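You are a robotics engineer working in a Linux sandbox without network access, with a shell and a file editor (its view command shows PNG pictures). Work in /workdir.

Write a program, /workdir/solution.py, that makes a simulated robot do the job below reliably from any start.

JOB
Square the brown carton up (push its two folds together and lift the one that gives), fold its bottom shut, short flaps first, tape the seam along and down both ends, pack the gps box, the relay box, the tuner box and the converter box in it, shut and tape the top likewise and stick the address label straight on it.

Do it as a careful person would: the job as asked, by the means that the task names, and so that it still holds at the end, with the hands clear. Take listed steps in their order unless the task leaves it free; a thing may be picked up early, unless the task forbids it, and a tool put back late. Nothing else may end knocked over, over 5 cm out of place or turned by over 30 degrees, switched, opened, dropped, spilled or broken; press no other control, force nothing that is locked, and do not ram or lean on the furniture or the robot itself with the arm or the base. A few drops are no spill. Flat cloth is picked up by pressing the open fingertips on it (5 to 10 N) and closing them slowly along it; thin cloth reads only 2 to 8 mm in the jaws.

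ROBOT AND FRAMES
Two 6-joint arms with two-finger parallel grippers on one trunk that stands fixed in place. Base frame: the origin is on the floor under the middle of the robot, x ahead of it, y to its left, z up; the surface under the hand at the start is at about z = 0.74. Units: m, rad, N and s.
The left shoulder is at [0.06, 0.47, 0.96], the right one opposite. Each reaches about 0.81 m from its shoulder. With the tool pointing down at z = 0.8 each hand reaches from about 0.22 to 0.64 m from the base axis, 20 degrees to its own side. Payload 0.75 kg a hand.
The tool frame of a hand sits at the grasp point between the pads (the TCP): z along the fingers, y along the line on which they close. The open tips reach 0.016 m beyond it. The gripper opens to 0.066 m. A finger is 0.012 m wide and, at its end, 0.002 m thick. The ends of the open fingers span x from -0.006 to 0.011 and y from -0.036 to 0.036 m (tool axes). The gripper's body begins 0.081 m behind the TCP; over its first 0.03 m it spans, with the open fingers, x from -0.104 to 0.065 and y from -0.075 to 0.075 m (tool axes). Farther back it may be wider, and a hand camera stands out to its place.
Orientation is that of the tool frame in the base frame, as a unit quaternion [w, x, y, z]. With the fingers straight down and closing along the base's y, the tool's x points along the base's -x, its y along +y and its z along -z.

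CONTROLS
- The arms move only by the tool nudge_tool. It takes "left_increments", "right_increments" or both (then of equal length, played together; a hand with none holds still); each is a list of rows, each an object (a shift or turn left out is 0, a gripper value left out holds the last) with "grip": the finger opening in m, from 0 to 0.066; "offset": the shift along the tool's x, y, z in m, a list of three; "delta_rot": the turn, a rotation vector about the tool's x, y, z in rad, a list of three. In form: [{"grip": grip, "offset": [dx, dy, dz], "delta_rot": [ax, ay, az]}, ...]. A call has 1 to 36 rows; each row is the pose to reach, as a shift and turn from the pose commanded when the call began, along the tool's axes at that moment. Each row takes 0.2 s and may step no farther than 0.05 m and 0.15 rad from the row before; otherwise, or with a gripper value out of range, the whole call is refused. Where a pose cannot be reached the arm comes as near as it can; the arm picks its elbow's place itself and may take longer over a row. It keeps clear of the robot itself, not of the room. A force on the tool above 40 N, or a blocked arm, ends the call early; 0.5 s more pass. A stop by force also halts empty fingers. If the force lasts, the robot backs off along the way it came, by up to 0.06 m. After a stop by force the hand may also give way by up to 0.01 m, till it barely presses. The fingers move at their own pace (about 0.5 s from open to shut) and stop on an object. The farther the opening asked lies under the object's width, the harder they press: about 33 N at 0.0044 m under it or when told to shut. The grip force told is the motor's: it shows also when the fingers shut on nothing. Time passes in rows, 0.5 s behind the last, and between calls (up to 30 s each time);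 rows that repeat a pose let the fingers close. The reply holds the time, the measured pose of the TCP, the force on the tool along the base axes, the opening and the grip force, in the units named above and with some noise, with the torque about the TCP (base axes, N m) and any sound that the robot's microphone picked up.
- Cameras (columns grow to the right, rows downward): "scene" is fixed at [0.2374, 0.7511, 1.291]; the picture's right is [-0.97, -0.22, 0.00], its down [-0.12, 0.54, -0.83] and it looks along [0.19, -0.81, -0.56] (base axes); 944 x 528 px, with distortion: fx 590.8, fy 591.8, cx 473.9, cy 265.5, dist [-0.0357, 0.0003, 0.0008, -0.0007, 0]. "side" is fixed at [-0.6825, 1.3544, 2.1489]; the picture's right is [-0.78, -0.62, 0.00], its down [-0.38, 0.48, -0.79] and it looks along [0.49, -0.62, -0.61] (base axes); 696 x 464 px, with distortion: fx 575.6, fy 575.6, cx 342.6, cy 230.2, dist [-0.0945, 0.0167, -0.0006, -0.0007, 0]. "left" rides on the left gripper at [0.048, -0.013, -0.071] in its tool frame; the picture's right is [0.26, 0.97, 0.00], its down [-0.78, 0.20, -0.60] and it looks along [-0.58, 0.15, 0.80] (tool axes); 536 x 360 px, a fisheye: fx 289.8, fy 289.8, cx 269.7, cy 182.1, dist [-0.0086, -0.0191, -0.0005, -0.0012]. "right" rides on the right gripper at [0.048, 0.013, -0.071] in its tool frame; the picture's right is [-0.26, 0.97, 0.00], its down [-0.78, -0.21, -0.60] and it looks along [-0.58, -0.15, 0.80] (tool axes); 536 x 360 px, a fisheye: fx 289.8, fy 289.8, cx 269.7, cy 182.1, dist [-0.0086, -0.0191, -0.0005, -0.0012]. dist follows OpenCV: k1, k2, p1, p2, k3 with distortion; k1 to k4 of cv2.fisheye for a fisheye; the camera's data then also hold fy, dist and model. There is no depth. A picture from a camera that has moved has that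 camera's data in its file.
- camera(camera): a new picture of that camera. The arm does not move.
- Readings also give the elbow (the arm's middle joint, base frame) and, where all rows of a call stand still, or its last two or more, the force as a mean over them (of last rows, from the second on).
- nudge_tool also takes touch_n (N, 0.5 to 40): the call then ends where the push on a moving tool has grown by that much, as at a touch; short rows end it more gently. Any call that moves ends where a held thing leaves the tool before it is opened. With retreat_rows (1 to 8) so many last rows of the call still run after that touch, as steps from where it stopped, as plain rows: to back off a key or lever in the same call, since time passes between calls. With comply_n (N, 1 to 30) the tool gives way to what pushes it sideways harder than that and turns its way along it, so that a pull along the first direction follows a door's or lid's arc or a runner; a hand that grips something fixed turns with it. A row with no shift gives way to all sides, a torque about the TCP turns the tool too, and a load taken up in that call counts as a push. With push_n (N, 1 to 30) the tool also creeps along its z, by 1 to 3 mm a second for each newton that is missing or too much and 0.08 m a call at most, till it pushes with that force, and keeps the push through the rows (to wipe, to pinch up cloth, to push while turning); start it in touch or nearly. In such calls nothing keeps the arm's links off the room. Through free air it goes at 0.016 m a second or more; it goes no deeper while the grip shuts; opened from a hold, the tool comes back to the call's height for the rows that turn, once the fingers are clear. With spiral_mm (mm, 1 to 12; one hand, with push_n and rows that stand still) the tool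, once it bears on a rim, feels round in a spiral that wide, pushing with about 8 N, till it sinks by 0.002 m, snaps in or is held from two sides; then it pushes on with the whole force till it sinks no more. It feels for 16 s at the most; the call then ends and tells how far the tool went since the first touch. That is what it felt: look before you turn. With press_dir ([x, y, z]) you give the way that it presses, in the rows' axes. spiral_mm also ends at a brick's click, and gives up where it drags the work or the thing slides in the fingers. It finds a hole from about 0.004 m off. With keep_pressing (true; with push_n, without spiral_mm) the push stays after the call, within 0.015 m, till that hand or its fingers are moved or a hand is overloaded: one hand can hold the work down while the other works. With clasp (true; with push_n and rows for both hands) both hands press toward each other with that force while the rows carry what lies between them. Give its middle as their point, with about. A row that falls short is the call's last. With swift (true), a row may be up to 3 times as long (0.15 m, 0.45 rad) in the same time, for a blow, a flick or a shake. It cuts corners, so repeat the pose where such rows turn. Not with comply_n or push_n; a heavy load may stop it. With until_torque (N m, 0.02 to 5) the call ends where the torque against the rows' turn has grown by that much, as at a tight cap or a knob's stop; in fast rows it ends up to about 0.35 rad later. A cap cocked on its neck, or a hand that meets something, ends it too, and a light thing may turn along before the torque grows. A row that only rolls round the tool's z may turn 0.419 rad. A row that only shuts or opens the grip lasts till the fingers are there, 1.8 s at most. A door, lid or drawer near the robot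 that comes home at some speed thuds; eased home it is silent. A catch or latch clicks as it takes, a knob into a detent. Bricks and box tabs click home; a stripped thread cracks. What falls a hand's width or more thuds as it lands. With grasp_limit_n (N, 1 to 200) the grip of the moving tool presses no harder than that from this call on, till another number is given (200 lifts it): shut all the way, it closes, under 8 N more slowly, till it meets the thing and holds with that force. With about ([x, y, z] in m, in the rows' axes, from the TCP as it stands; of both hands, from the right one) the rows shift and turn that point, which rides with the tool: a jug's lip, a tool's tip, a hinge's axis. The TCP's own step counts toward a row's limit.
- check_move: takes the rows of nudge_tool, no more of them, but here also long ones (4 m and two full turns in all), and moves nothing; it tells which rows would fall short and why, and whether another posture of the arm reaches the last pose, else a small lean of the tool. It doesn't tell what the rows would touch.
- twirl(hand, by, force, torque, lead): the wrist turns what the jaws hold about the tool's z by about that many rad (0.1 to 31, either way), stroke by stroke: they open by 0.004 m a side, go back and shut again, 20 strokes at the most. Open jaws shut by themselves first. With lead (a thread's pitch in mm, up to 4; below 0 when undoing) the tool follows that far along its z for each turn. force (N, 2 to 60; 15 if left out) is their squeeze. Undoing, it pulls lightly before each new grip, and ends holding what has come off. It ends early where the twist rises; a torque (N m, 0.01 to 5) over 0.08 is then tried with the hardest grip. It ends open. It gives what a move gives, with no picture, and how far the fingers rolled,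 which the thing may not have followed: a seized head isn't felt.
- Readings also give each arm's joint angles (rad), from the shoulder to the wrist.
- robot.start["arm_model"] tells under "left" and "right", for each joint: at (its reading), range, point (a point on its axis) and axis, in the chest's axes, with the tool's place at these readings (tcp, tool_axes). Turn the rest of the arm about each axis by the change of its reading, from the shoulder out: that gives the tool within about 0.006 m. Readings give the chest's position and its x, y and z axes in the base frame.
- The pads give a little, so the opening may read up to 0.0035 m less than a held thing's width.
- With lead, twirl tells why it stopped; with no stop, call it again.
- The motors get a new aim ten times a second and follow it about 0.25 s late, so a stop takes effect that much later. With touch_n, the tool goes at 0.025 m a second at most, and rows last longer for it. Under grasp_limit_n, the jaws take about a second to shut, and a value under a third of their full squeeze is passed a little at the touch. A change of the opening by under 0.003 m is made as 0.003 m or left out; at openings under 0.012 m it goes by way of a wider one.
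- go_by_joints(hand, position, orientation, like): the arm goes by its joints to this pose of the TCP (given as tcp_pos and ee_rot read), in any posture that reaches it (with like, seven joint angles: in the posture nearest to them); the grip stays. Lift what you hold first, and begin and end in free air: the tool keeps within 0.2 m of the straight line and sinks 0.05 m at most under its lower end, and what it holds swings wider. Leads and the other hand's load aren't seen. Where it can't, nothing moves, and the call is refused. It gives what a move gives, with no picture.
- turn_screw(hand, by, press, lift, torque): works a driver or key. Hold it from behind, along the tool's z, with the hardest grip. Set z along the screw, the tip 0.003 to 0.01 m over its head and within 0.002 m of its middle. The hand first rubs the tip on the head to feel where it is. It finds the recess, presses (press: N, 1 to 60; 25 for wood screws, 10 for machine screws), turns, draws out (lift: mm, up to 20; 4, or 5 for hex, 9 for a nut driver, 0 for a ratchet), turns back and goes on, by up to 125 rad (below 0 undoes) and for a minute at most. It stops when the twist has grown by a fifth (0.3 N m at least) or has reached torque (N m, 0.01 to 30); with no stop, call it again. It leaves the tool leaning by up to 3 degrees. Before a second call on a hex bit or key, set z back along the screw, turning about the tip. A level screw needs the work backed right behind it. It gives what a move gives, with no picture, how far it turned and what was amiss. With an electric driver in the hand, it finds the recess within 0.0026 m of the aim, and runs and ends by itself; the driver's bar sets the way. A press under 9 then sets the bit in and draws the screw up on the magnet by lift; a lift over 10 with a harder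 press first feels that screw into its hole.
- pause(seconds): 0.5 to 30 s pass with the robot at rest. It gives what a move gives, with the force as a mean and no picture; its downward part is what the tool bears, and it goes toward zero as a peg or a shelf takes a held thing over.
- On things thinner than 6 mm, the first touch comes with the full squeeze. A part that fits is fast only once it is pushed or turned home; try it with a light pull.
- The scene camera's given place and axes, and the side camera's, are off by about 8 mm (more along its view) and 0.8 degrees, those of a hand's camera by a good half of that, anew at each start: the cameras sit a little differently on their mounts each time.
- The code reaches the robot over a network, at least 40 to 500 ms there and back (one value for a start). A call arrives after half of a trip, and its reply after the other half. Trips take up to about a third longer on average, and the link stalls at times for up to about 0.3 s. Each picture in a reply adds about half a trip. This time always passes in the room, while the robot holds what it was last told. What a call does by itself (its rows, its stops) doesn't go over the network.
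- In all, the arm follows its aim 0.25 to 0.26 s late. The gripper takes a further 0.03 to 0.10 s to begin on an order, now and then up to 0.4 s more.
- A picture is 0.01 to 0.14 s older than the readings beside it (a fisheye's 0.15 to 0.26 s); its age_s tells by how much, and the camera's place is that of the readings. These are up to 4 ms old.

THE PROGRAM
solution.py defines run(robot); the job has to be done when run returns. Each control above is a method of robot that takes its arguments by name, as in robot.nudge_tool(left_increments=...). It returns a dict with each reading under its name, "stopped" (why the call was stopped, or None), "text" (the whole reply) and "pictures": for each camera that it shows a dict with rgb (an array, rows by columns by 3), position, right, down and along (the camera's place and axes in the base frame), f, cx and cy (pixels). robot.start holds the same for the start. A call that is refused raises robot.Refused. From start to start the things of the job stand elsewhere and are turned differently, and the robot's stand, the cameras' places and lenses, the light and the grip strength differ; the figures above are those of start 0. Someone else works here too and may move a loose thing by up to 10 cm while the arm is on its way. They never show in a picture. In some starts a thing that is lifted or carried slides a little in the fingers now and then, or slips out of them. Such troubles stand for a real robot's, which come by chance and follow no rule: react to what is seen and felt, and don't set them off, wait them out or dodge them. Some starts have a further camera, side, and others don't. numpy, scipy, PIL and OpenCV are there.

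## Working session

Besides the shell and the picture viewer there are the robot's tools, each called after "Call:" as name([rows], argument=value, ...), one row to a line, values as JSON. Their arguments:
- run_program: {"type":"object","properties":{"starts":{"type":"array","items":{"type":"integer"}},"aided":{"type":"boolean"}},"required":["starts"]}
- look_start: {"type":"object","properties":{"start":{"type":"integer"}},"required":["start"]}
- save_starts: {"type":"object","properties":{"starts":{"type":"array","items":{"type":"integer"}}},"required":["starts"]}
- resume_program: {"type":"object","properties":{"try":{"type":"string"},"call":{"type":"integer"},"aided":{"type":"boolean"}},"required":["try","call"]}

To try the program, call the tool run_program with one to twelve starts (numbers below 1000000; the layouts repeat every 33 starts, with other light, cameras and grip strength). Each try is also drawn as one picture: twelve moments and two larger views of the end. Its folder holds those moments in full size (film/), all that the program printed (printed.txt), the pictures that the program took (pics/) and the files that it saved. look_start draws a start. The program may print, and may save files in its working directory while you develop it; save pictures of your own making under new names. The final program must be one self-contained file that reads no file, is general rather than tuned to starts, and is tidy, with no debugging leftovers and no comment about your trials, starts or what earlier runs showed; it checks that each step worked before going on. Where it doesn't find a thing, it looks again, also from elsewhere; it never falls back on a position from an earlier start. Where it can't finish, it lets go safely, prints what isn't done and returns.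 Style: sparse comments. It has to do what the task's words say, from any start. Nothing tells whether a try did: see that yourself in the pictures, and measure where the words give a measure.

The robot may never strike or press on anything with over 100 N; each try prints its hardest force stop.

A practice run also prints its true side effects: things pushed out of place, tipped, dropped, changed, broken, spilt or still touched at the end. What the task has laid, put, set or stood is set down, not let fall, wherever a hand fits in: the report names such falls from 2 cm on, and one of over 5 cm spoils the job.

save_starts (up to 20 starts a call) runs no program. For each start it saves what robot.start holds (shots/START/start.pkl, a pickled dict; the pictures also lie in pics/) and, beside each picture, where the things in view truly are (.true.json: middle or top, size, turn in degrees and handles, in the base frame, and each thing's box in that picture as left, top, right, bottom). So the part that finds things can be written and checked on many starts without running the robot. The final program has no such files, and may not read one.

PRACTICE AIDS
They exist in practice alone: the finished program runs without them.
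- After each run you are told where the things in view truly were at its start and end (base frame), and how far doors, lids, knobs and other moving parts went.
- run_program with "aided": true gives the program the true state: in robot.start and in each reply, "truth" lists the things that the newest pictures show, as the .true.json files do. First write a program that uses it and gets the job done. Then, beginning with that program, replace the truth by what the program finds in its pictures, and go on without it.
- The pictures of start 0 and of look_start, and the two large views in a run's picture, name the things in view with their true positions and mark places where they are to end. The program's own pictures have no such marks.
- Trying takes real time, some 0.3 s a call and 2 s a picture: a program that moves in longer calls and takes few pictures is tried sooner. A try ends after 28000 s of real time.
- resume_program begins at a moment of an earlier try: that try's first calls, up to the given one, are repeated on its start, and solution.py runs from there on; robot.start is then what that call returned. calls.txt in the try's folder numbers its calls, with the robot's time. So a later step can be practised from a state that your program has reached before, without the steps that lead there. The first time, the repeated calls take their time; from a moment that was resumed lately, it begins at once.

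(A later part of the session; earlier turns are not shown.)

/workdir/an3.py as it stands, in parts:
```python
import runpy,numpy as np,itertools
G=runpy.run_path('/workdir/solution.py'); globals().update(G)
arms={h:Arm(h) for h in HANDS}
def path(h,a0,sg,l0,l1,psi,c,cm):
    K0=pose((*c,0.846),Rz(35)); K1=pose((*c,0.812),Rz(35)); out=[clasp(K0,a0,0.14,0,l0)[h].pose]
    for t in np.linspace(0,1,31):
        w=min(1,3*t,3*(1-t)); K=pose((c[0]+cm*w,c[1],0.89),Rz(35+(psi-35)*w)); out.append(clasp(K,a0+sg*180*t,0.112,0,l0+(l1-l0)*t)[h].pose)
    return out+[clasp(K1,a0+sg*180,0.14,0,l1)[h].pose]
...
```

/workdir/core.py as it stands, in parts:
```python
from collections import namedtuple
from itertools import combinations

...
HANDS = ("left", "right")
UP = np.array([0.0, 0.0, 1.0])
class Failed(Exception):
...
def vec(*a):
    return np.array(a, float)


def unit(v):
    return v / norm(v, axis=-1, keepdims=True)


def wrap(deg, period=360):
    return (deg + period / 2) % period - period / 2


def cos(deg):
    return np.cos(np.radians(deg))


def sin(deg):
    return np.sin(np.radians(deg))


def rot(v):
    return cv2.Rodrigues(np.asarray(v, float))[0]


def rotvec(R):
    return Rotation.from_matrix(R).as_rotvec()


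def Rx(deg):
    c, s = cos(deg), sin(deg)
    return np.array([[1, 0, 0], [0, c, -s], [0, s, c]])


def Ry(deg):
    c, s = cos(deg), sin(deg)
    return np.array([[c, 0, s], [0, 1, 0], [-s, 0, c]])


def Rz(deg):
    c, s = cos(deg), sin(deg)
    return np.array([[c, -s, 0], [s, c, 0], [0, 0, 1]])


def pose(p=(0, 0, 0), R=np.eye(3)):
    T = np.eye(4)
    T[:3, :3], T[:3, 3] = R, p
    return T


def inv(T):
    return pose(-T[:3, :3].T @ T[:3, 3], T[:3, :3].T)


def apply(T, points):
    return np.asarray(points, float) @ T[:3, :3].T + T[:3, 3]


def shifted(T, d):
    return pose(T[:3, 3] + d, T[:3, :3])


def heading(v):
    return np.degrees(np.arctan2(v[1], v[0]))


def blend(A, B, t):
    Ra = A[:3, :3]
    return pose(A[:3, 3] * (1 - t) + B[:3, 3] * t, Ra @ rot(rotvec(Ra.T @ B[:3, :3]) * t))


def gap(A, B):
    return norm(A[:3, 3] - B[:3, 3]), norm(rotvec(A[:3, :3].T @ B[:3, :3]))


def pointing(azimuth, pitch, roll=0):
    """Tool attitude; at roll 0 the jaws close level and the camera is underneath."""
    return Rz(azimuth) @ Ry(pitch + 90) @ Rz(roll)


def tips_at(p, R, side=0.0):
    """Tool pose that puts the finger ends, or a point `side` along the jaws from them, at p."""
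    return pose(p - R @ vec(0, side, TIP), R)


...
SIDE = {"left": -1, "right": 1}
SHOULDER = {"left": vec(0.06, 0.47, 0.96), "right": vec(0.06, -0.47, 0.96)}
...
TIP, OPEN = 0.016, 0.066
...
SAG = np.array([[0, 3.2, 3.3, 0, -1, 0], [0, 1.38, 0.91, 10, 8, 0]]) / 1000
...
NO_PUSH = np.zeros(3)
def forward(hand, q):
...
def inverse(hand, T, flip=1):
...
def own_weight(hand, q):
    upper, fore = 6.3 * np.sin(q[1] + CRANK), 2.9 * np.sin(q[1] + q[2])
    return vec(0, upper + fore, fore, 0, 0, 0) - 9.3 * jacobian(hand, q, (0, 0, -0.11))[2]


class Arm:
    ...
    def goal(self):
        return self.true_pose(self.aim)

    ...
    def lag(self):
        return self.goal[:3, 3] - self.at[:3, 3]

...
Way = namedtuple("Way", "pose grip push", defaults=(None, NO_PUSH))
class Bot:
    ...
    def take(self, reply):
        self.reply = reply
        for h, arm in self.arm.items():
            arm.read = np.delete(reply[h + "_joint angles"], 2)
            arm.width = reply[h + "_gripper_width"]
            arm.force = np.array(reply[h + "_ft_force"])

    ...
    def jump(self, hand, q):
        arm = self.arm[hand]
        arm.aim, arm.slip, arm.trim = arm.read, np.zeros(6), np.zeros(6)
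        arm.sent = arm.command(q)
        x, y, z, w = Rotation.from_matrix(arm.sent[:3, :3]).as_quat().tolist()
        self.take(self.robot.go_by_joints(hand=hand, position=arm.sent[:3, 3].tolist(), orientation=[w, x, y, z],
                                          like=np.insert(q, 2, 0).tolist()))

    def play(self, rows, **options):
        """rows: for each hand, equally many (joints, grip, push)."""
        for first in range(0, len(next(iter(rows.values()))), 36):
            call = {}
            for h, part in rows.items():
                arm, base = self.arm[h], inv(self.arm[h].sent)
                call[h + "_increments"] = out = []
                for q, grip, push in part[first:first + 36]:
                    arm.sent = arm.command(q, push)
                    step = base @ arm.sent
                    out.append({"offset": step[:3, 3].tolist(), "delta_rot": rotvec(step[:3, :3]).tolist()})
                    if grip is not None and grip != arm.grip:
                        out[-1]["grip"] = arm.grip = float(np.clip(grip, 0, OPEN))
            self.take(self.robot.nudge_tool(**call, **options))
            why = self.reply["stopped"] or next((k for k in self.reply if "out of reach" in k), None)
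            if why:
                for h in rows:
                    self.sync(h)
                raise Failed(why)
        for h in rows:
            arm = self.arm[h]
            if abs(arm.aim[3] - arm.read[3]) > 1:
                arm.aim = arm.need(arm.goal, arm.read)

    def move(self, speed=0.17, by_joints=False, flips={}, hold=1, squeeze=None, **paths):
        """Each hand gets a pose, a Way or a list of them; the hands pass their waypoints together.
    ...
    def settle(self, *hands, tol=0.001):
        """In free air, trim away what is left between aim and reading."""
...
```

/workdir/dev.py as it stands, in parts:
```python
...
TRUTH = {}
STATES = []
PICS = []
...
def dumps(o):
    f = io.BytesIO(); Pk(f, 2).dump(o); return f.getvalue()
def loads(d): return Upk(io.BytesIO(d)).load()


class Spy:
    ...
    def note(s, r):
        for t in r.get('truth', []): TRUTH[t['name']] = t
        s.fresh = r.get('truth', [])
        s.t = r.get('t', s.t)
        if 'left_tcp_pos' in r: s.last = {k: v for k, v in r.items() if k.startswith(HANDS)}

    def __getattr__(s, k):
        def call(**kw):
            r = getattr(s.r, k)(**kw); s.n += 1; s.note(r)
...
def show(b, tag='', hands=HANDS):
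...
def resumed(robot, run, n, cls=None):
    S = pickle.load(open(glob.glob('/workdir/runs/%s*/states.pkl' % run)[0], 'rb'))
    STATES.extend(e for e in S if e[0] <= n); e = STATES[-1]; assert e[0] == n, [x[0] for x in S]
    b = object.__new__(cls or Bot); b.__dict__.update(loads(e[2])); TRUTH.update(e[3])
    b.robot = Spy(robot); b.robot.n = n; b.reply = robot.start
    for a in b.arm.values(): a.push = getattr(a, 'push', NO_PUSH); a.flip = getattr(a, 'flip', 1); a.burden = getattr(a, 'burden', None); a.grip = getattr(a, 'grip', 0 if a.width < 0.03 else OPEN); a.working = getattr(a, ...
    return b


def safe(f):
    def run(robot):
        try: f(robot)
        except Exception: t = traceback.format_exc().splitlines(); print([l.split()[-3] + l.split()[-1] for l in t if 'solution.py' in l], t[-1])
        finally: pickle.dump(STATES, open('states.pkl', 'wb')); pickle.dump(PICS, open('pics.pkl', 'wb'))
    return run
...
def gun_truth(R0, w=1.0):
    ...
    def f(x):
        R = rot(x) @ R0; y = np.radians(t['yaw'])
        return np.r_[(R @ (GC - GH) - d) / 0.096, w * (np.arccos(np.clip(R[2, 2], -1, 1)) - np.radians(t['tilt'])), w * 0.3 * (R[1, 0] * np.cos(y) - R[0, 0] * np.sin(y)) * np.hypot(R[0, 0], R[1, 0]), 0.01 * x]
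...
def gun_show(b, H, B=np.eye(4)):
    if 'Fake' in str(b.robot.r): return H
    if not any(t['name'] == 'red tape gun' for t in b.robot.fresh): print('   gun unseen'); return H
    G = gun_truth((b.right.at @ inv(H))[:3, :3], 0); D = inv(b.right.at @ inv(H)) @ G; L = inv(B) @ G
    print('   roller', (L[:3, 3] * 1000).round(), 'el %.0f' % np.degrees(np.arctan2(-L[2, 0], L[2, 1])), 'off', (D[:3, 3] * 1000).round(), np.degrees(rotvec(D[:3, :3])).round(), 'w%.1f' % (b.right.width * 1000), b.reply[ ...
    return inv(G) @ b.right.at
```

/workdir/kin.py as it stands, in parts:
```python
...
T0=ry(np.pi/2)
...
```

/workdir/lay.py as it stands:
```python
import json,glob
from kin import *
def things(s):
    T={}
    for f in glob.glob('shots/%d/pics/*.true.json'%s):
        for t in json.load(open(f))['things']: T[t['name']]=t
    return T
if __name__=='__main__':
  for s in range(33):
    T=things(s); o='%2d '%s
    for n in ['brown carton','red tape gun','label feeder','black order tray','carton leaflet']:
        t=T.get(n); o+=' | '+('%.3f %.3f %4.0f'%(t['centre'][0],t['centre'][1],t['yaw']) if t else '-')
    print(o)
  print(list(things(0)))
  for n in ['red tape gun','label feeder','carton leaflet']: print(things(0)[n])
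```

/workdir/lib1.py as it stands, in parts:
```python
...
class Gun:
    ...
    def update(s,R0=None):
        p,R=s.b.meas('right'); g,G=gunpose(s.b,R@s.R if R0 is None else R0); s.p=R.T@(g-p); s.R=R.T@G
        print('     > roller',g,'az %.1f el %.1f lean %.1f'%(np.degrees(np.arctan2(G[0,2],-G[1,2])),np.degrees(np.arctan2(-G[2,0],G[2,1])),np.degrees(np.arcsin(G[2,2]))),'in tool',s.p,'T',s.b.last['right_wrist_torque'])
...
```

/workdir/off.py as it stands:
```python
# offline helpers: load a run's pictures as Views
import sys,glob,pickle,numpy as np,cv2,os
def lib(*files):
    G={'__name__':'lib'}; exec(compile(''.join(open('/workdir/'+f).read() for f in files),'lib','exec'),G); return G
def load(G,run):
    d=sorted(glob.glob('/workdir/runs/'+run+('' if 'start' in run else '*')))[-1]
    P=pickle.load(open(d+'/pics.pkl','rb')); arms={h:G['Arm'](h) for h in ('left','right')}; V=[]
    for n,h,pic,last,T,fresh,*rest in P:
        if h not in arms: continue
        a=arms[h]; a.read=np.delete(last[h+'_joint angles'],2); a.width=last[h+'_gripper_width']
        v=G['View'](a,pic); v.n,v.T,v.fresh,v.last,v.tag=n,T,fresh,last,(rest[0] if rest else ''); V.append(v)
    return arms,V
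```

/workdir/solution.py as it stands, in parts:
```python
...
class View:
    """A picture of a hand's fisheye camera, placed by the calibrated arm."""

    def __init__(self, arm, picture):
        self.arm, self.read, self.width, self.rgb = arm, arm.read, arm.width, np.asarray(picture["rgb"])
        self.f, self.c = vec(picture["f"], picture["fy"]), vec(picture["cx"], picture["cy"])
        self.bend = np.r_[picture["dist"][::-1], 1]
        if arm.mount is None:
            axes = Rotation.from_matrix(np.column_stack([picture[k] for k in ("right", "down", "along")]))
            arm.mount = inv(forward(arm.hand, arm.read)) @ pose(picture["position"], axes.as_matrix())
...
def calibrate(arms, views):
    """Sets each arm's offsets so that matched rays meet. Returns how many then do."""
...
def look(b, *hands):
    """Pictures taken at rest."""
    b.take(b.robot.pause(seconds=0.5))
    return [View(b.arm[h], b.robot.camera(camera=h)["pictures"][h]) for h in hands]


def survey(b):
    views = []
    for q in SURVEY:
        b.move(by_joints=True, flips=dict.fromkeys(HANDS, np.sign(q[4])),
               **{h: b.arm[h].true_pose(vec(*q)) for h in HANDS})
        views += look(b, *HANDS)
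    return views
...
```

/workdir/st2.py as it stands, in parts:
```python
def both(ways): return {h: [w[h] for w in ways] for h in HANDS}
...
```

```bash
cd /workdir
cat > job.py <<'E'


# ----------------------------------------------------------------- looking

def vantage(hand, spot, far=0.17, turn=0):
    azimuth = heading(spot - SHOULDER[hand]) + turn * SIDE[hand]
    return tips_at(spot + Rz(azimuth) @ vec(-far, 0, 0.21), pointing(azimuth, 73))


def rise(b, spot, *hands, far=0.17, turn=0):
    b.move(by_joints=True, flips=dict.fromkeys(hands, 1), **{h: Way(vantage(h, spot, far, turn), OPEN) for h in hands})


def seek(b, what, find, spot, *hands, far=0.17):
    """Looks at a spot from above, and then from elsewhere, until `find` has an answer."""
    views = []
    for farther, higher, turn in ((0, 0, 0), (0.04, 0.04, 18), (0.08, 0.02, -12)):
        rise(b, spot + UP * higher, *hands, far=far + farther, turn=turn)
        views += look(b, *hands)
        found = find(views)
        if found is not None:
            return found
    raise Failed("%s is not to be seen" % what)


def inspect(b, near, *states, hands=HANDS, far=0.17):
    """Finds the carton, and tells in which of the states it is."""
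    spot = apply(near, SHAPES[states[0]].middle)
    state, b.carton = seek(b, "the carton", lambda views: find_carton(views, near, states), spot, *hands, far=far)
    show(b, 'seen ' + state)  #D
    return state


def advance(b, before, after, step, tries=3):
    """Repeats a step until the carton is seen in the state that it leads to."""
    for attempt in range(tries):
        if inspect(b, step(attempt), after, before) == after:
            return
    raise Failed("the carton stays %s" % before)


def clearance(discs, F, low, high):
    local = apply(inv(F), discs * vec(1, 1, 0))[:, :2]
    return (norm(local - np.clip(local, low, high), axis=1) - discs[:, 2]).min()


def together(ways):
    return {h: [way[h] for way in ways] for h in HANDS}


# ---------------------------------------------------------------- squaring

CORNER = vec(0.0105, 0, TIP)


def corner_at(F, p, R, side=0.0, grip=0, push=NO_PUSH):
    """Puts the camera-side corner of the finger ends at p; all in the frame F."""
    return Way(F @ pose(vec(*p) - R @ (CORNER + vec(0, side, 0)), R), grip, F[:3, :3] @ push)


def room_for_flat(discs):
    """Where the flat carton lies well in reach with room for a finger at each fold."""
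    def merit(place):
        x, y, yaw = place
        F = pose((x, y, TABLE), Rz(yaw))
        room = min(clearance(discs, F, (-0.126, -0.26), (0.126, 0.11)), clearance(discs, F, (-0.02, -0.3), (0.02, 0.13)))
        return min(room, 0.012) - 0.15 * abs(x - 0.445) - 0.05 * abs(y - 0.03) - 0.0004 * abs(yaw)
    x, y, yaw = max(product(np.arange(0.425, 0.49, 0.01), np.arange(-0.06, 0.1, 0.005), range(-12, 20, 4)), key=merit)
    return pose((x, y, TABLE), Rz(yaw))


def hover(b, ways):
    """Brings the hands over the flat carton, and follows it if it is then seen elsewhere."""
    for _ in range(4):
        before = b.carton
        b.move(by_joints=True, flips=dict.fromkeys(HANDS, 1), **ways(before))
        seen = find_carton(look(b, *HANDS), before, ["flat"])
        if seen is None:
            inspect(b, before, "flat")
            continue
        b.carton = seen[1]
        if gap(before, b.carton)[0] < 0.015:
            return b.carton
    raise Failed("the flat carton is not where it was seen")


def drag(b, goal):
    def fingers(F, z, press=0):
        return {h: Way(F @ tips_at(vec(0, y, z), pointing(90 * SIDE[h], 81, 180)), 0, -UP * press)
                for h, y in (("left", 0.08), ("right", -0.2))}
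    for _ in range(3):
        far, turn = gap(b.carton, goal)
        if far < 0.012 and turn < 0.06:
            return
        C = hover(b, lambda F: fingers(F, 0.1))
        beyond = shifted(goal, 0.008 * unit(goal[:3, 3] - C[:3, 3]))
        b.move(**fingers(C, 0.03))
        b.move(speed=0.05, **together([fingers(C, 0.01), fingers(C, 0.008, 7)]))
        b.move(speed=0.07, **together([fingers(beyond, 0.008, 7), fingers(goal, 0.008, 7), fingers(goal, 0.012)]))
        show(b, 'dragged')  #D
        b.carton = goal
        b.move(**fingers(goal, 0.1))
        hover(b, lambda F: fingers(F, 0.1))


def square(b, attempt):
    """The left hand stops one fold while the right pushes the other and leads it up and over."""
    right = b.right

    def stop(F, y, z, pitch=78.5, push=NO_PUSH):
        return corner_at(F, (0, y, z), pointing(-90, pitch, 180), push=push)

    def lead(F, y, z, pitch=83, push=NO_PUSH):
        return corner_at(F, (0.005, y, z), pointing(90, pitch, 180), push=push)

    def corner(T):
        return apply(inv(C) @ T, CORNER)

    C = hover(b, lambda F: dict(left=stop(F, 0.116, 0.1), right=lead(F, -0.266, 0.1)))
    b.move(left=stop(C, 0.116, 0.02), right=lead(C, -0.266, 0.02))
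    b.move(speed=0.04, left=stop(C, 0.116, 0.004, push=-UP * 7), right=lead(C, -0.266, 0.005))
    b.move(speed=0.03, right=lead(C, -0.25, 0.005, push=vec(0, 4, 0))); show(b, 'close up')

    # The finger must meet the fold between its two layers, so its height is felt from the table.
    y = corner(right.at)[1] - 0.004
    b.move(speed=0.04, right=[lead(C, y, 0.006), lead(C, y, 0.001, push=-UP * 3)])
    height = corner(right.at)[2] + (0.0042, 0.0034, 0.005)[attempt % 3]
    b.move(speed=0.03, right=shifted(right.goal, UP * (height - corner(right.goal)[2] - 0.003)))
    for _ in range(7):
        missing = height - corner(right.at)[2]
        if missing < 0.0005:
            break
        b.move(speed=0.03, right=shifted(right.goal, UP * min(0.8 * missing, 0.004)))
    b.play({"right": [(right.aim + vec(turn, 0, 0, 0, 0, 0), None, NO_PUSH) for turn in (0.01, 0.02, 0.03, 0.04, 0.05, 0.05)]})
    print('   height %.1f over %.1f' % (height * 1000, (corner(right.at)[2] - height) * 1000))  #D
    _, y, z = corner(right.at)

    def arc(a, force, slid=0.0, pitch=83, slant=1.0, up=0.0):
        return lead(C, y + 0.15 * (1 - cos(a)) - slid, z + 0.15 * sin(a) - 0.005 + 0.003 * min(a / 45, 1) + up, pitch,
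                    vec(0, cos(a * slant), -sin(a * slant)) * force)

    def back(a, slid, pitch, up=0.0):
        return stop(C, 0.116 - slid - up * cos(a), 0.007 + up * sin(a), pitch, vec(0, -7 * cos(a) - 2.8 * sin(a), 0))

    def span():
        return norm(corner(right.at) - corner(b.left.at))

    b.move(speed=0.04, right=[Way(right.at, push=C[:3, 1] * 7), arc(12, 8, slant=0)])
    flat = span()
    for a in (12, 28):
        b.move(speed=0.04, hold=2, right=arc(a, 20, slant=0.5), left=stop(C, 0.116, 0.004, push=vec(0, -8.4, -4)))
        show(b, 'push %.1f' % ((flat - span()) * 1000))  #D
    if flat - span() < 0.006:
        b.move(speed=0.05, right=lead(C, y - 0.004, z + 0.005), left=stop(C, 0.118, 0.006))
        b.move(right=lead(C, y - 0.004, 0.12), left=stop(C, 0.118, 0.12))
        return C
    b.move(speed=0.06, right=arc(30, 7), left=stop(C, 0.116, 0.007, 75, vec(0, -6, 0)))
    slid = 0.09
    b.move(speed=0.06, right=[arc(40, 7, 0.02), arc(52, 7, 0.045, 80), arc(64, 7, 0.07, 77), arc(80, 8, slid, 75)],
           left=[back(40, 0.02, 73), back(52, 0.045, 73), back(64, 0.07, 68), back(80, slid, 60, 0.02)]); show(b, 'arc80')
    b.move(left=[stop(C, 0.16 - slid, 0.06, 60), stop(C, 0.26 - slid, 0.2, 60)], right=arc(90, 8, slid, 75))

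    # The creases spring back, so the walls are pushed well past upright.
    b.move(speed=0.06, hold=12, right=[arc(105, 7, slid, 75), arc(120, 4, slid, 75), arc(135, 4, slid, 75)]); show(b, 'arc135')
    b.move(speed=0.08, right=[arc(120, 0, slid, 75, up=0.005), arc(100, 0, slid, 75, up=0.03)])
    b.move(right=arc(90, 0, slid + 0.04, 75, up=0.08))
    return C @ pose((0.1255, -slid, 0))


# ----------------------------------------------------------------- turning

def pinch(K, pitch, grip=None, back=0.0, press=0):
    """Both hands at the short flaps."""
    R = pointing(0, pitch)
    return {h: Way(K @ pose(vec(0, -SIDE[h] * 0.11, 0) - back * R[:, 2], R), grip, -UP * press) for h in HANDS}


def stand_up(b, goal, length):
    """Takes the lying carton by its near short flaps and turns it up over its far edge."""
    start, end = b.carton, goal @ pose((-0.078, 0, 0))

    def flaps(F, tilt):
        return F @ pose(Ry(tilt) @ vec(-length, 0, 0.078))

    def carried(t):
        F = shifted(blend(start, end, np.clip(1.25 * t - 0.25, 0, 1)), UP * 0.025 * min(1, 4 * t))
        return pinch(flaps(F, 57 * t), 48 + 57 * t)

    lying, leaning, upright = flaps(start, 0), flaps(end, 57), flaps(end, 90)
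    b.move(by_joints=True, **pinch(shifted(lying, UP * 0.1), 48, 0.05, 0.07))
    b.move(**pinch(lying, 48, back=0.05))
    b.settle(*HANDS)
    b.move(speed=0.08, **pinch(lying, 48))
    b.move(hold=5, squeeze=20, **pinch(lying, 48, 0)); show(b, 'pinched %.1f %.1f' % (b.left.width * 1000, b.right.width * 1000))
    b.move(speed=0.1, **together([carried(t) for t in np.arange(1, 9) / 8])); show(b, 'carried')
    b.move(speed=0.04, **pinch(leaning, 105, press=3))
    b.move(speed=0.06, squeeze=2, **together([pinch(blend(leaning, upright, 0.4), 102, press=3), pinch(upright, 92, press=2)]))
    b.move(hold=3, squeeze=200, **pinch(upright, 85, 0.04))
    b.move(**pinch(upright, 70, back=0.06))
    return goal


def lay_down(b):
    """Clasps the standing carton between the finger ends, about which it swings on to its side."""
    start, end = b.carton @ pose((0.078, 0, 0)), pose((0.325, -0.04, TABLE), Rz(5))

    def clasp(F, tilt, lift=0.0, half=0.112, squeeze=0.0, press=0.0):
        K, ways = F @ pose(Ry(tilt) @ vec(-0.125, 0, 0.1315) + UP * lift), {}
        for h, turn in (("left", tilt - 45), ("right", min(tilt, 60) - 15)):
            s, R = SIDE[h], Ry(turn) @ pointing(90 * SIDE[h], 8)
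            ways[h] = Way(K @ pose(vec(0, -s * half, 0) - R @ vec(-0.0055, 0, TIP), R), 0, s * squeeze * K[:3, 1] - UP * press)
        return ways

    b.move(by_joints=True, flips={"left": -1, "right": 1}, **clasp(start, 0, 0.12, 0.15))
    b.move(**clasp(start, 0, 0, 0.135))
    b.settle(*HANDS)
    b.move(speed=0.05, **together([clasp(start, 0), clasp(start, 0, squeeze=8)])); show(b, 'clasped')
    b.move(speed=0.1, **together([clasp(blend(start, end, t), 62 * t, 0.02, squeeze=8) for t in np.linspace(0, 1, 6)])); show(b, 'turned')
    b.move(speed=0.06, **together([clasp(end, a, squeeze=6, press=1.5) for a in (62, 72, 81, 90)]))
    b.move(speed=0.05, **together([clasp(end, 90), clasp(end, 90, half=0.14)]))
    b.move(**clasp(end, 90, 0.13, 0.16))
    return end @ pose((0.18, 0, 0))


def carry(b, goal):
    def flaps(K, up=0.0):
        return K @ pose((0.018, 0, 0.16 + up))
    start = b.carton
    b.move(by_joints=True, **pinch(flaps(start, 0.02), 70, 0.04, 0.06))
    b.settle(*HANDS)
    b.move(speed=0.08, **together([pinch(flaps(start), 70, back=0.04), pinch(flaps(start), 70)]))
    b.move(hold=5, squeeze=20, **pinch(flaps(start), 70, 0)); show(b, 'pinched %.1f %.1f' % (b.left.width * 1000, b.right.width * 1000))
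    b.move(speed=0.08, **together([pinch(flaps(blend(start, goal, t), 0.018), 70) for t in np.linspace(0, 1, 4)]))
    b.move(speed=0.05, **pinch(flaps(goal), 70))
    b.move(hold=3, squeeze=200, **pinch(flaps(goal), 70, 0.04))
    b.move(**pinch(flaps(goal), 70, back=0.06))
    return goal


# ----------------------------------------------------------------- folding

SPAN = 0.046


def fold_shorts(b, rim):
    """Both at once, so that the carton stays put, and so far in that they spring back to level."""
    B = shifted(b.carton, UP * rim)

    def shorts(a, r, force=0.0, up=0.0):
        y, z = 0.11 - r * sin(a) + 0.002 * cos(a), -0.0035 + r * cos(a) + 0.002 * sin(a) + up
        pitch = np.interp(a, (60, 100, 150), (30, 40, 70))
        return {h: corner_at(B, (0, -s * y, z), pointing(90 * s, pitch), push=vec(0, s * cos(a), -sin(a)) * force)
                for h, s in SIDE.items()}

    b.move(by_joints=True, **shorts(-35, 0.09, up=0.07))
    b.move(**shorts(-35, 0.075))
    b.move(speed=0.12, **together([shorts(a, np.interp(a, (90, 150), (0.05, 0.025)), np.interp(a, (0, 20, 90, 155), (0, 3, 4, 9)))
                                   for a in (*range(-15, 141, 15), 155)])); show(b, 'shorts in')
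    b.take(b.robot.pause(seconds=12))
    b.move(**together([shorts(120, 0.03), shorts(80, 0.047), shorts(20, 0.11), shorts(0, 0.14)]))
    return b.carton


def astride(B, z, force=0):
    """The left hand's open fingers, one on each long flap."""
    return corner_at(B, (0, 0.06, z), pointing(-90, 40), 0, SPAN, -UP * force)


def fold_longs(b, rim):
    """Each hand hooks one long flap down; the left then holds both."""
    B = shifted(b.carton, UP * rim)

    def longs(a, force=0.0, up=0.0, out=0.0):
        slope, lap = min(18, 90 - a), np.interp(a, (0, 70), (0.02, 0.035))
        x = 0.075 - 0.075 * sin(a) + 0.002 * cos(a) + lap * cos(slope)
        z = 0.075 * cos(a) + 0.002 * sin(a) - lap * sin(slope) + up
        return {h: corner_at(B @ pose(R=Rz(turn)), (x, -0.06 - out, z), pointing(60, 24), 0.002,
                             push=vec(-sin(slope), 0, -cos(slope)) * force) for h, turn in (("left", 180), ("right", 0))}

    b.move(by_joints=True, flips={"left": -1}, **longs(0, up=0.06, out=0.06))
    b.move(**longs(0, up=0.015))
    b.settle(*HANDS)
    for part in (((0, 2), (10, 5), (22, 7)), ((35, 7), (50, 6)), ((65, 6), (80, 9), (90, 12))):
        b.move(speed=0.08, **together([longs(a, force) for a, force in part]))
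    show(b, '90')  #D
    near = (-SPAN / 2 - 0.002, 0.06, 0.003)
    b.move(speed=0.08, left=[corner_at(B, near, pointing(-90, *turn), push=-UP * 11) for turn in ((35, 0), (38, 12))])
    b.move(speed=0.02, left=corner_at(B, near, pointing(-90, 38, 12), near[0], SPAN, -UP * 11))
    b.move(speed=0.05, left=[astride(B, 0.003, 12), astride(B, 0.003, 18)])
    b.move(right=[longs(90, up=0.02)["right"], longs(90, up=0.08, out=0.08)["right"]]); show(b, 'held %.1f' % (b.left.lag[2] * 1000))
    return b.carton


# ------------------------------------------------------------------ taping

# The tool's pose in the gun's frame, whose origin is the roller and whose x runs from the handle forward.
GRASP = pose((-0.192, 0.033, -0.005), pointing(0, 90, 180))


def gun_turn(azimuth, dip, up=90):
    return Rz(azimuth) @ Ry(dip) @ Rx(up)


def rolled(home, t):
    """The gun is too heavy to be lifted lying, so it is rolled up on its nose first."""
    R = gun_turn(heading(home[:3, 0]) - 25 * t * t, 55 * t ** 0.8, 8 + 82 * t)
    flat = abs(R[2, 2])
    return pose((*home[:2, 3], TABLE + 0.029 * flat + 0.0125 * np.sqrt(1 - flat ** 2)), R)


def hanging(home):
    return pose((home[0, 3] - 0.08, home[1, 3], 0.86), gun_turn(-50, 90))


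def fetch_gun(b):
    right = b.right
    b.gun = seek(b, "the tape gun", find_gun, apply(b.gun, (-0.14, 0.05, 0)), "right", far=0.12)
    T = pose((b.gun @ GRASP)[:3, 3], (rolled(b.gun, 0) @ GRASP)[:3, :3])
    b.jump("right", right.need(T @ pose((0, 0, -0.19)), right.aim, -1))
    b.move(right=Way(T @ pose((0, 0, -0.09)), 0.055))
    b.settle("right")
    find_gun(look(b, "right"))  #D
    b.move(speed=0.08, right=T)
    b.move(hold=5, squeeze=200, right=Way(T, 0)); show(b, 'gripped %.1f' % (right.width * 1000))
    b.move(speed=0.1, right=[rolled(b.gun, t) @ GRASP for t in (0.05, 0.15, 0.3, 0.45, 0.6, 0.75, 0.9, 1)])
    right.trim, right.burden, right.working = np.zeros(6), (3.5, apply(inv(GRASP), (-0.115, 0.05, 0))), inv(GRASP)[:3, 3]
    b.move(right=hanging(b.gun) @ GRASP); show(b, 'gun up')
    b.held = find_held(look(b, *HANDS), right.at)


def return_gun(b):
    right = b.right
    b.move(right=[hanging(b.gun) @ b.held, shifted(rolled(b.gun, 1), UP * 0.03) @ b.held])
    b.move(speed=0.06, right=shifted(rolled(b.gun, 1), UP * 0.002) @ b.held)
    right.burden, right.working = None, vec(0, 0, TIP)
    b.move(speed=0.1, right=[rolled(b.gun, t) @ b.held for t in (0.9, 0.75, 0.6, 0.45, 0.3, 0.15, 0.05, 0)]); show(b, 'lying', ['right'])
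    b.move(speed=0.05, hold=3, right=Way(shifted(right.goal, -UP * 0.002), 0.055))
    b.move(right=right.goal @ pose((0, 0, -0.19)))
    b.jump("right", right.need(vantage("right", apply(b.gun, (-0.14, 0.05, 0)), 0.12), flip=1))


def heard(b, sound):
    return str(b.reply.get("heard", "")).count(sound)


def tape(b, rim):
    """Up the right end, along the seam and down the left end, where the blade cuts it."""
    B = shifted(b.carton, UP * rim)

    def roller(y, z, dip, along=0.0, up=0.0):
        return Way(B @ pose((0, y, z), gun_turn(-90, dip)) @ b.held, push=B[:3, :3] @ vec(0, along, up))

    def aside(x, y, z, force=0):
        return corner_at(B, (x, y, z), pointing(-135, 35), push=-UP * force)

    def say(t): show(b, t, ['right']); gun_show(b, b.held, B)  #D
    b.move(right=[roller(-0.17, 0.0, 110), roller(-0.14, -0.038, 130)]); say('at wall')
    b.held = find_held(look(b, *HANDS), b.right.at)
    b.move(speed=0.04, right=roller(-0.124, -0.038, 130, 6)); say('on wall')
    b.move(speed=0.04, right=roller(-0.124, -0.01, 130, 4.5, 3)); say('up wall')
    b.move(speed=0.05, right=[roller(-0.128, 0, 130, 0, 3), roller(-0.126, 0.03, 125, 0, 3), roller(-0.1, 0.028, 110, 2, 2),
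                              roller(-0.092, 0.0145, 100, 1, -7)]); say('on top')
    b.move(speed=0.05, right=[roller(0, 0.0145, 90, 1, -8), roller(0, 0.0145, 90, -1, -10)]); say('along')

    # The roller holds the flaps while the left hand makes way and steadies the carton from the side.
    b.move(speed=0.05, left=[astride(B, 0.004), astride(B, 0.025)])
    b.move(left=[shifted(astride(B, 0.03).pose, B[:3, 1] * 0.02), aside(0.056, 0.07, 0.025)])
    b.move(speed=0.06, left=aside(0.056, 0.06, 0.003, 14))
    b.move(speed=0.05, right=roller(0.095, 0.0145, 55, 0, -7)); say('end')
    b.move(speed=0.04, right=[roller(0.105, 0.0145, 48, 0, -5), roller(0.135, 0.02, 40), roller(0.135, -0.002, 32)])
    for z in (-0.002, -0.014, -0.026, -0.035):
        b.move(speed=0.02, right=roller(0.125, z, 30, -6, -1)); say('down')
    b.move(speed=0.04, right=[roller(0.127, -0.04, 32), roller(0.127, -0.056, 40)]); say('drawn')
    for dip in (46, 50, 54, 58):
        b.move(speed=0.04, right=roller(0.124, -0.056, dip, -1))
        if heard(b, "snap"):
            break
    say('cut %d' % dip)  #D
    b.move(speed=0.08, right=[roller(0.15, -0.056, 55), roller(0.165, 0.05, 55)], left=aside(0.056, 0.06, 0.003, 8))
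    b.move(right=[roller(0.05, 0.07, 70), roller(-0.14, 0.07, 90)], left=[aside(0.056, 0.06, 0.003), aside(0.07, 0.11, 0.08)])


def close(b, rim, gaping, tucked, shut):
    advance(b, gaping, tucked, lambda attempt: fold_shorts(b, rim))
    fold_longs(b, rim)
    inspect(b, b.carton, shut, hands=["right"])
    fetch_gun(b)
    tape(b, rim)
    return_gun(b)
    if inspect(b, b.carton, shut, tucked) != shut:
        raise Failed("the tape does not hold")


# ----------------------------------------------------------------- packing

# How far ahead of its middle a box is held; its place along the carton, its tilt going in, and what it comes to lie on.
PLACES = {"gps": (0.016, -0.004, 0, 0.004), "relay": (0.025, 0.056, 16, 0.008), "tuner": (0.035, -0.058, -16, 0.008),
          "converter": (0.016, -0.004, 0, 0.036)}


def pack(b, name):
    left, (_, width, height), (ahead, place, tilt, floor) = b.left, BOXES[name].size, PLACES[name]
    R = pointing(0, 64)
    hold = tips_at(vec(ahead, 0, height - 0.008), R)
    box = seek(b, "the %s box" % name, lambda views: find_box(views, name), b.tray[:3, 3], "left", far=0.12)
    if box[:3, 0] @ (box[:3, 3] - SHOULDER["left"]) < 0:
        box = box @ pose(R=Rz(180))
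    S = box @ hold
    b.move(by_joints=True, left=S @ pose((0, 0, -0.11)))
    b.settle("left")
    find_box(look(b, "left"), name)  #D
    b.move(speed=0.1, left=[shifted(S, UP * 0.03), S])
    b.move(hold=5, left=Way(S, width - 0.006)); show(b, name + ' w %.1f' % (left.width * 1000), ['left'])
    b.move(left=[shifted(S, UP * 0.03), shifted(S, UP * 0.2)])

    def inside(z, back=0.0):
        return b.carton @ pose((0.045 - ahead - back, place, z), Rx(tilt)) @ pose((0, 0, -height / 2)) @ hold

    low = floor + height / 2 + (0.014 if tilt else 0.002)
    b.move(by_joints=True, left=inside(0.215, 0.02))
    b.settle("left")
    look(b, "left")  #D
    b.move(speed=0.1, left=[inside(0.13), inside(low + 0.025)])
    b.move(speed=0.05, left=inside(low)); show(b, 'low w %.1f' % (left.width * 1000), ['left'])
    if norm(left.lag) > 0.004:
        b.move(left=left.at)
    b.move(hold=3, left=Way(left.goal, width + 0.008))
    b.move(speed=0.12, left=[inside(0.13), inside(0.22, 0.02)])
    inspect(b, b.carton, "open", far=0.12, hands=["left"])
    box_show(name)  #D


def room_for_packing(discs):
    places = [pose((0.375, y, TABLE), Rz(-5)) for y in np.arange(0.03, -0.06, -0.005)]
    return next((F for F in places if clearance(discs, F, (-0.08, -0.11), (0.08, 0.11)) > 0.02), places[-1])


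# --------------------------------------------------------------- labelling

def by_corner(L, pitch, up=0.0):
    """The right hand, from the side, at the label's free end."""
    R = Rx(pitch) @ pointing(-85, 0, -90)
    return L @ pose(vec(-0.047, 0.018, up) - R @ vec(0.0025, 0, TIP), R)


def take_label(b):
    L = seek(b, "the label", find_label, b.label[:3, 3], "right", far=0.1)
    b.move(by_joints=True, right=Way(shifted(by_corner(L, 30, 0.1), L[:3, 1] * 0.05), 0.03))
    b.move(right=shifted(by_corner(L, 30), L[:3, 1] * 0.04))
    b.settle("right")
    find_label(look(b, "right"))  #D
    b.move(speed=0.05, right=by_corner(L, 30))
    b.move(hold=5, squeeze=200, right=Way(by_corner(L, 30), 0))
    b.move(speed=0.06, right=[by_corner(L, 30, 0.04), by_corner(L, 30, 0.12)]); label_show('taken')
    look(b, "right")  #D


def stick_label(b):
    B = shifted(b.carton, UP * TOP)
    L = B @ pose((0.034, 0, 0.0035), Rz(90))

    def thumb(x, y, z, force=0):
        return corner_at(B, (x, y, z), pointing(-90, 50), push=-UP * force)

    b.move(by_joints=True, right=by_corner(L, 24, 0.1), left=thumb(0.04, 0.13, 0.1))
    b.settle("right"); label_show('above', B)
    look(b, *HANDS)  #D
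    b.move(speed=0.06, right=by_corner(L, 24, 0.035))
    b.move(speed=0.03, right=by_corner(L, 24, 0.004), left=thumb(0.04, 0.1, 0.08)); label_show('down', B)
    b.move(left=thumb(0.04, 0.02, 0.03))
    b.move(speed=0.05, left=thumb(0.04, 0.02, 0.004, 8))
    b.move(hold=3, right=Way(shifted(b.right.goal, UP * 0.003), 0.008))
    b.move(speed=0.04, right=shifted(b.right.goal, -B[:3, 0] * 0.05)); label_show('out', B)
    b.move(right=shifted(b.right.goal, -B[:3, 0] * 0.06 - B[:3, 1] * 0.06 + UP * 0.08))
    b.move(speed=0.06, left=[thumb(x, y, 0.004, 6) for x, y in ((0.034, -0.045), (0.06, -0.045), (0.06, 0.048), (0.01, 0.048), (0.01, -0.045))])
    b.move(left=[thumb(0.01, -0.045, 0.02), thumb(0.01, 0.05, 0.1)]); label_show('wiped', B)


# ----------------------------------------------------------------- the job

BENCH = pose((0.40, -0.065, TABLE), Rz(35))


def prepare(b):
    views = survey(b)
    print('inliers', calibrate([b.left, b.right], views))
    b.gun, b.tray, b.label = find_gun(views), find_tray(views), find_label(views)
    b.carton = find_carton(views, pose((0.43, 0, TABLE)), ["flat"])[1]
    edge = [(0.09 * x, 0.125 * y, 0) for x, y in product(np.linspace(-1, 1, 9), repeat=2)]
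    gun = apply(b.gun, [(-0.102, 0.06, 0), (-0.19, 0.033, 0), (-0.24, 0.033, 0), (-0.28, 0.033, 0), (-0.02, 0.02, 0)])
    b.discs = np.vstack([apply(b.tray, edge) * vec(1, 1, 0) + UP * 0.013,
                         np.column_stack([gun[:, :2], (0.052, 0.02, 0.02, 0.02, 0.03)])])
    show(b, 'prepared')  #D


def make_square(b):
    drag(b, room_for_flat(b.discs))
    advance(b, "flat", "tube", lambda attempt: square(b, attempt), 6)


def make_bottom(b):
    advance(b, "tube", "upside down", lambda attempt: stand_up(b, BENCH, 0.239))
    close(b, BOTTOM, "upside down", "half shut below", "shut below")


def turn_over(b):
    advance(b, "shut below", "on its side", lambda attempt: lay_down(b))
    advance(b, "on its side", "open", lambda attempt: stand_up(b, room_for_packing(b.discs), 0.168))


def fill(b):
    rise(b, apply(b.carton, (0, 0, 0.12)), "right", far=0.32)
    for name in BOXES:
        pack(b, name)


def make_top(b):
    inspect(b, b.carton, "open")
    inspect(b, carry(b, BENCH), "open")
    close(b, TOP, "open", "half shut", "shut")


def address(b):
    take_label(b)
    stick_label(b)
    inspect(b, b.carton, "shut")


STEPS = (prepare, make_square, make_bottom, turn_over, fill, make_top, address)
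E
cat > model.py <<'E'


TABLE, TOP, BOTTOM = 0.74, 0.1025, 0.1765
Shape = namedtuple("Shape", "middle")
SHAPES = {"flat": Shape((0, -0.075, 0.02)), "tube": Shape((-0.125, 0, 0.1)), "upside down": Shape((0, 0, 0.14)),
          "half shut below": Shape((0, 0, 0.14)), "shut below": Shape((0, 0, 0.12)), "on its side": Shape((-0.09, 0, 0.1)),
          "open": Shape((0, 0, 0.08)), "half shut": Shape((0, 0, 0.08)), "shut": Shape((0, 0, 0.06))}
Box = namedtuple("Box", "size")
BOXES = {"gps": Box((0.056, 0.052, 0.032)), "relay": Box((0.078, 0.052, 0.026)), "tuner": Box((0.098, 0.036, 0.024)),
         "converter": Box((0.07, 0.046, 0.036))}
E
cat > aid.py <<'E'

FINDS = []
DRY = {}
def now(n): return TRUTH.get('brown carton ' + n, {}).get('now', 0)
def true_carton():
    t = TRUTH['brown carton']; c = t['centre']; s = -0.075 * cos(now('left wall'))
    F = pose((c[0], c[1], TABLE), Rz(wrap(t['yaw'] + 90, 180)))
    if t['tilt'] < 30: return ('flat', F) if now('left wall') < 45 else ('tube', F @ pose((0.1255, s, 0)))
    if t['tilt'] > 150: return 'on its side', F @ pose((0.0545, s, 0))
    end, names, x = ('bottom', ('upside down', 'half shut below', 'shut below'), 0.0768) if c[2] > 0.83 else ('top', ('open', 'half shut', 'shut'), -0.0768)
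    a = lambda *w: min(now('%s %s flap' % (k, end)) for k in w)
    return names[2 if a('front', 'back') > 75 else 1 if a('left', 'right') > 75 else 0], F @ pose((x, s, 0))
def record(name, views, args, r):
    FINDS.append((name, list(views), args, r, dict(TRUTH))); return r
def true_gun():
    t = TRUTH['red tape gun']; R = Rz(heading(vec(*t['centre']) - t['handles'][0]) - 10.25); return pose(t['centre'] - R @ vec(-0.141, 0.05, 0), R)
def true_box(name):
    t = TRUTH[name + ' box']; return pose((*t['centre'][:2], t['foot_top_z'][0]), Rz(t['yaw'] + (0 if name == 'gps' else 90)))
def true_tray(): t = TRUTH['black order tray']; return pose((*t['centre'][:2], TABLE), Rz(t['yaw']))
def true_label(): t = TRUTH['address label']; return pose(t['centre'], Rz(t['yaw'] + 90))
def true_held(at): return GRASP if DRY else inv(gun_truth((at @ inv(GRASP))[:3, :3], 0)) @ at
def find_carton(views, near, states):
    if DRY: return states[0], (true_carton()[1] if len(views) > 6 else near)
    return record('carton', views, (near, states), true_carton())
def find_gun(views): return record('gun', views, (), true_gun())
def find_tray(views): return record('tray', views, (), true_tray())
def find_label(views): return record('label', views, (), true_label())
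def find_box(views, name): return record('box', views, (name,), true_box(name))
def find_held(views, at):
    H = true_held(at); D = GRASP @ inv(H); print('   held off', (D[:3, 3] * 1000).round(), np.degrees(rotvec(D[:3, :3])).round())
    return record('held', views, (at,), H)
def box_show(name): t = TRUTH[name + ' box']; print('   at', (apply(inv(true_carton()[1]), t['centre']) * 1000).round(), t['yaw'], t['tilt'])
def label_show(t='', B=np.eye(4)):
    l = TRUTH['address label']; print('   label', t, (apply(inv(B), l['centre']) * 1000).round(), 'yaw %.0f' % (l['yaw'] - heading(B[:3, 0])), l['tilt'], (vec(*l['foot_top_z']) - B[2, 3]) * 1000)
E
cat > main.py <<'E'
@safe
def run(robot):
    b = Bot(Spy(robot))
    for step in STEPS: step(b); show(b, '== ' + step.__name__)
E
python3 - <<'E'
import re
s=open('/workdir/core.py').read().replace("from itertools import combinations","from itertools import combinations, product"); open('/workdir/core.py','w').write(s)
s=open('/workdir/dev.py').read()
s=s.replace("""        for t in r.get('truth', []): TRUTH[t['name']] = t
""","""        for t in r.get('truth', []):
            o = TRUTH.get(t['name'])
            if o and 'centre' in t and 'moves' not in t and 'left_tcp_pos' in r and norm(vec(*t['centre']) - o['centre']) > 0.008:
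                d = min(norm(vec(*r[h + '_tcp_pos']) - t['centre']) for h in HANDS)
                if d > 0.2 or abs(t['centre'][2] - o['centre'][2]) < 0.002 and t['name'] != 'brown carton': print('MOVED', s.n, t['name'], o['centre'], o['yaw'], t['centre'], t['yaw'], '%.2f' % d)
            TRUTH[t['name']] = t
""")
s=s.replace("finally: pickle.dump(STATES, open('states.pkl', 'wb')); pickle.dump(PICS, open('pics.pkl', 'wb'))","finally: pickle.dump(STATES, open('states.pkl', 'wb')); open('finds.pkl', 'wb').write(dumps(FINDS))")
open('/workdir/dev.py','w').write(s)
E
cat > dry.py <<'E'
# kinematic dry run of solution.py:  dry.py layout|RUN:CALL [-v]
import sys,pickle,glob,numpy as np,os,io,contextlib
G={'__name__':'sol'}; exec(compile(open('/workdir/solution.py').read(),'solution.py','exec'),G); globals().update({k:v for k,v in G.items() if k[:2]!='__'})
import lay
class Fake:
    class Refused(Exception): pass
    def __init__(s,arg):
        s.start=pickle.load(open('/workdir/shots/1/start.pkl','rb')); s.t=0; s.log=[]; s.full=[]; s.pics=s.start['pictures']
        s.q={h:np.delete(s.start[h+'_joint angles'],2) for h in HANDS}; s.g={h:0.066 for h in HANDS}
        s.cmd={h:forward(h,s.q[h]) for h in HANDS}
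        if ':' in arg:
            r,n=arg.split(':'); e=[e for e in pickle.load(open(sorted(glob.glob('/workdir/runs/%s*/states.pkl'%r))[0],'rb')) if e[0]<=int(n)][-1]
            d=loads(e[2]); s.truth=list(e[3].values())
            for h in HANDS: s.q[h]=d['arm'][h].read; s.cmd[h]=d['arm'][h].sent
        else: s.truth=list(LAY[int(arg)].values())
        s.start=s.reply()
    def reply(s):
        r=dict(s.start); r.update(t=s.t,truth=s.truth,stopped=None)
        for h in HANDS: r[h+'_joint angles']=np.insert(s.q[h],2,0).tolist(); r[h+'_gripper_width']=s.g[h]
        return r
    def go(s,h,T):
        c=[inverse(h,T,f) for f in (1,-1)]
        if c[0] is None: print('DRY out of reach',h,T[:3,3],'t%d'%s.t); return
        q=min(c,key=lambda q:np.abs(q-s.q[h]).sum())+SAG[0]+SAG[1]*own_weight(h,s.q[h])
        if np.abs(q-s.q[h]).max()>0.4: print('DRY jump t%d'%s.t,h,s.q[h].round(2),q.round(2))
        s.q[h]=q; s.cmd[h]=T; s.full.append((h,s.t,q)); s.log.append((h,s.t,own_weight(h,q)[1],abs(q[4]),abs(q[3]),abs(q[5]),(T[:3,3]-0.2*T[:3,2])[1]))
    def go_by_joints(s,hand,position,orientation,like):
        w,x,y,z=orientation; s.q[hand]=np.delete(like,2); s.go(hand,pose(position,Rotation.from_quat([x,y,z,w]).as_matrix())); s.t+=1; return s.reply()
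    def nudge_tool(s,**k):
        for h in HANDS:
            rows=k.get(h+'_increments'); T0=s.cmd[h]
            for r in rows or []:
                T=T0@pose(r['offset'],rot(r['delta_rot'])); d=gap(T,s.cmd[h])
                if d[0]>0.05 or d[1]>0.15: print('DRY row too long t%d'%s.t,h,d)
                s.go(h,T); s.g[h]=r.get('grip',s.g[h])
            if rows: n=len(rows)
        s.t+=n*0.2+0.7; return s.reply()
    def camera(s,**k): return dict(pictures=s.pics,truth=s.truth)
    def pause(s,seconds): s.t+=seconds; return s.reply()
LAY=pickle.load(open('/workdir/layouts.pkl','rb')); os.chdir('/tmp'); DRY['on']=1; G['calibrate']=lambda *a:9999; G['dumps']=lambda o:b''
for arg in [a for a in sys.argv[1:] if a!='-v']:
    TRUTH.clear(); f=Fake(arg); out=io.StringIO()
    with contextlib.redirect_stdout(out): run(f)
    L=out.getvalue().splitlines()
    o=arg+' t%d'%f.t
    for h in HANDS:
        M=np.array([l[1:] for l in f.log if l[0]==h])
        if len(M): o+=' %s M%.1f@%d q5 %.2f@%d'%(h[0],M[:,1].max(),M[M[:,1].argmax(),0],M[:,4].max(),M[M[:,4].argmax(),0])+(' ymin %.2f@%d'%(M[:,5].min(),M[M[:,5].argmin(),0]) if h=='right' else '')
    print(o)
    for i,l in enumerate(L):
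        if '-v' in sys.argv or l.startswith(('DRY',"['")): print('  ',l[:170], '' if '-v' in sys.argv else '<- '+next((m[:24] for m in L[i::-1] if ' t' in m and m[0] not in " D['"),''))
if os.environ.get('Q'):
    h,a,e=os.environ['Q'].split(); seen=None
    for l in f.full:
        if l[0]==h and float(a)<=l[1]<=float(e) and (seen is None or np.abs(l[2]-seen).max()>0.3): print('%.0f'%l[1],l[2].round(2)); seen=l[2]
E
python3 - <<'E'
import sys; sys.path.insert(0,'/workdir')
import os; os.chdir('/workdir')
import lay,pickle,glob
L={s:lay.things(s) for s in range(33)}
for d in glob.glob('runs/11[23]_start*'):
    s=int(d.split('start')[1])%33
    for p in pickle.load(open(d+'/pics.pkl','rb')):
        for k,v in p[4].items(): L[s].setdefault(k,v)
need=['brown carton','red tape gun','black order tray','address label','gps box','relay box','tuner box','converter box']
print({s:[n.split()[-2] for n in need if n not in L[s]] for s in L if any(n not in L[s] for n in need)})
pickle.dump(L,open('layouts.pkl','wb'))
E
```

```text
Traceback (most recent call last):
  File "<stdin>", line 8, in <module>
IndexError: tuple index out of range
```

```bash
cd /workdir && cat > mklay.py <<'E'
import lay,pickle,glob,copy
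from off import *
L={s:lay.things(s) for s in range(33)}
G=lib('core.py','dev.py','see.py','cal.py','model.py')
for d in glob.glob('runs/*_start*/finds.pkl'):
    s=int(d.split('start')[1].split('/')[0])%33
    if all(n in L[s] for n in ('red tape gun','address label','black order tray','gps box','relay box','tuner box','converter box')): continue
    F=G['loads'](open(d,'rb').read())
    if F and F[0][0]=='gun':
        for k,v in F[0][4].items(): L[s].setdefault(k,v)
need=['brown carton','red tape gun','black order tray','address label','gps box','relay box','tuner box','converter box']
print({s:''.join(n.split()[-2][0] for n in need if n not in L[s]) for s in L if any(n not in L[s] for n in need)})
ref=pickle.load(open('runs/113_start34/pics.pkl','rb'))[-1][4]
for s in L:
    for n in need:
        if n not in L[s]:
            t=copy.deepcopy(ref[n]); c=L[s]['brown carton']['centre']; d=np.array([c[0]-0.44,c[1]-0.041-(0.03 if 'gun' in n else 0),0])
            t['centre']=(t['centre']+d).tolist()
            if 'handles' in t: t['handles']=[(t['handles'][0]+d).tolist()]
            L[s][n]=t
pickle.dump(L,open('layouts.pkl','wb'))
E
python3 mklay.py; ./mk see.py cal.py model.py aid.py job.py main.py; time python3 dry.py 1
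```

```text
{0: 't', 2: 'o', 3: 't', 4: 't', 5: 't', 6: 't', 7: 'o', 8: 't', 10: 't', 11: 't', 12: 't', 13: 't', 14: 't', 15: 't', 16: 't', 17: 't', 18: 't', 19: 't', 20: 't', 21: 't', 22: 't', 23: 't', 24: 'to', 25: 't', 26: 't', 27: 't', 28: 't', 29: 'to', 30: 'o', 31: 't', 32: 't'}
1 t683 l M13.8@670 q5 2.28@128 r M14.3@78 q5 2.63@285 ymin -0.51@19
real	0m9.434s
user	0m9.554s
sys	0m0.040s
```

```bash
cd /workdir && (python3 dry.py $(seq 0 32) > /tmp/dry_all.txt 2>&1 &)
```

```text
(no output)
```

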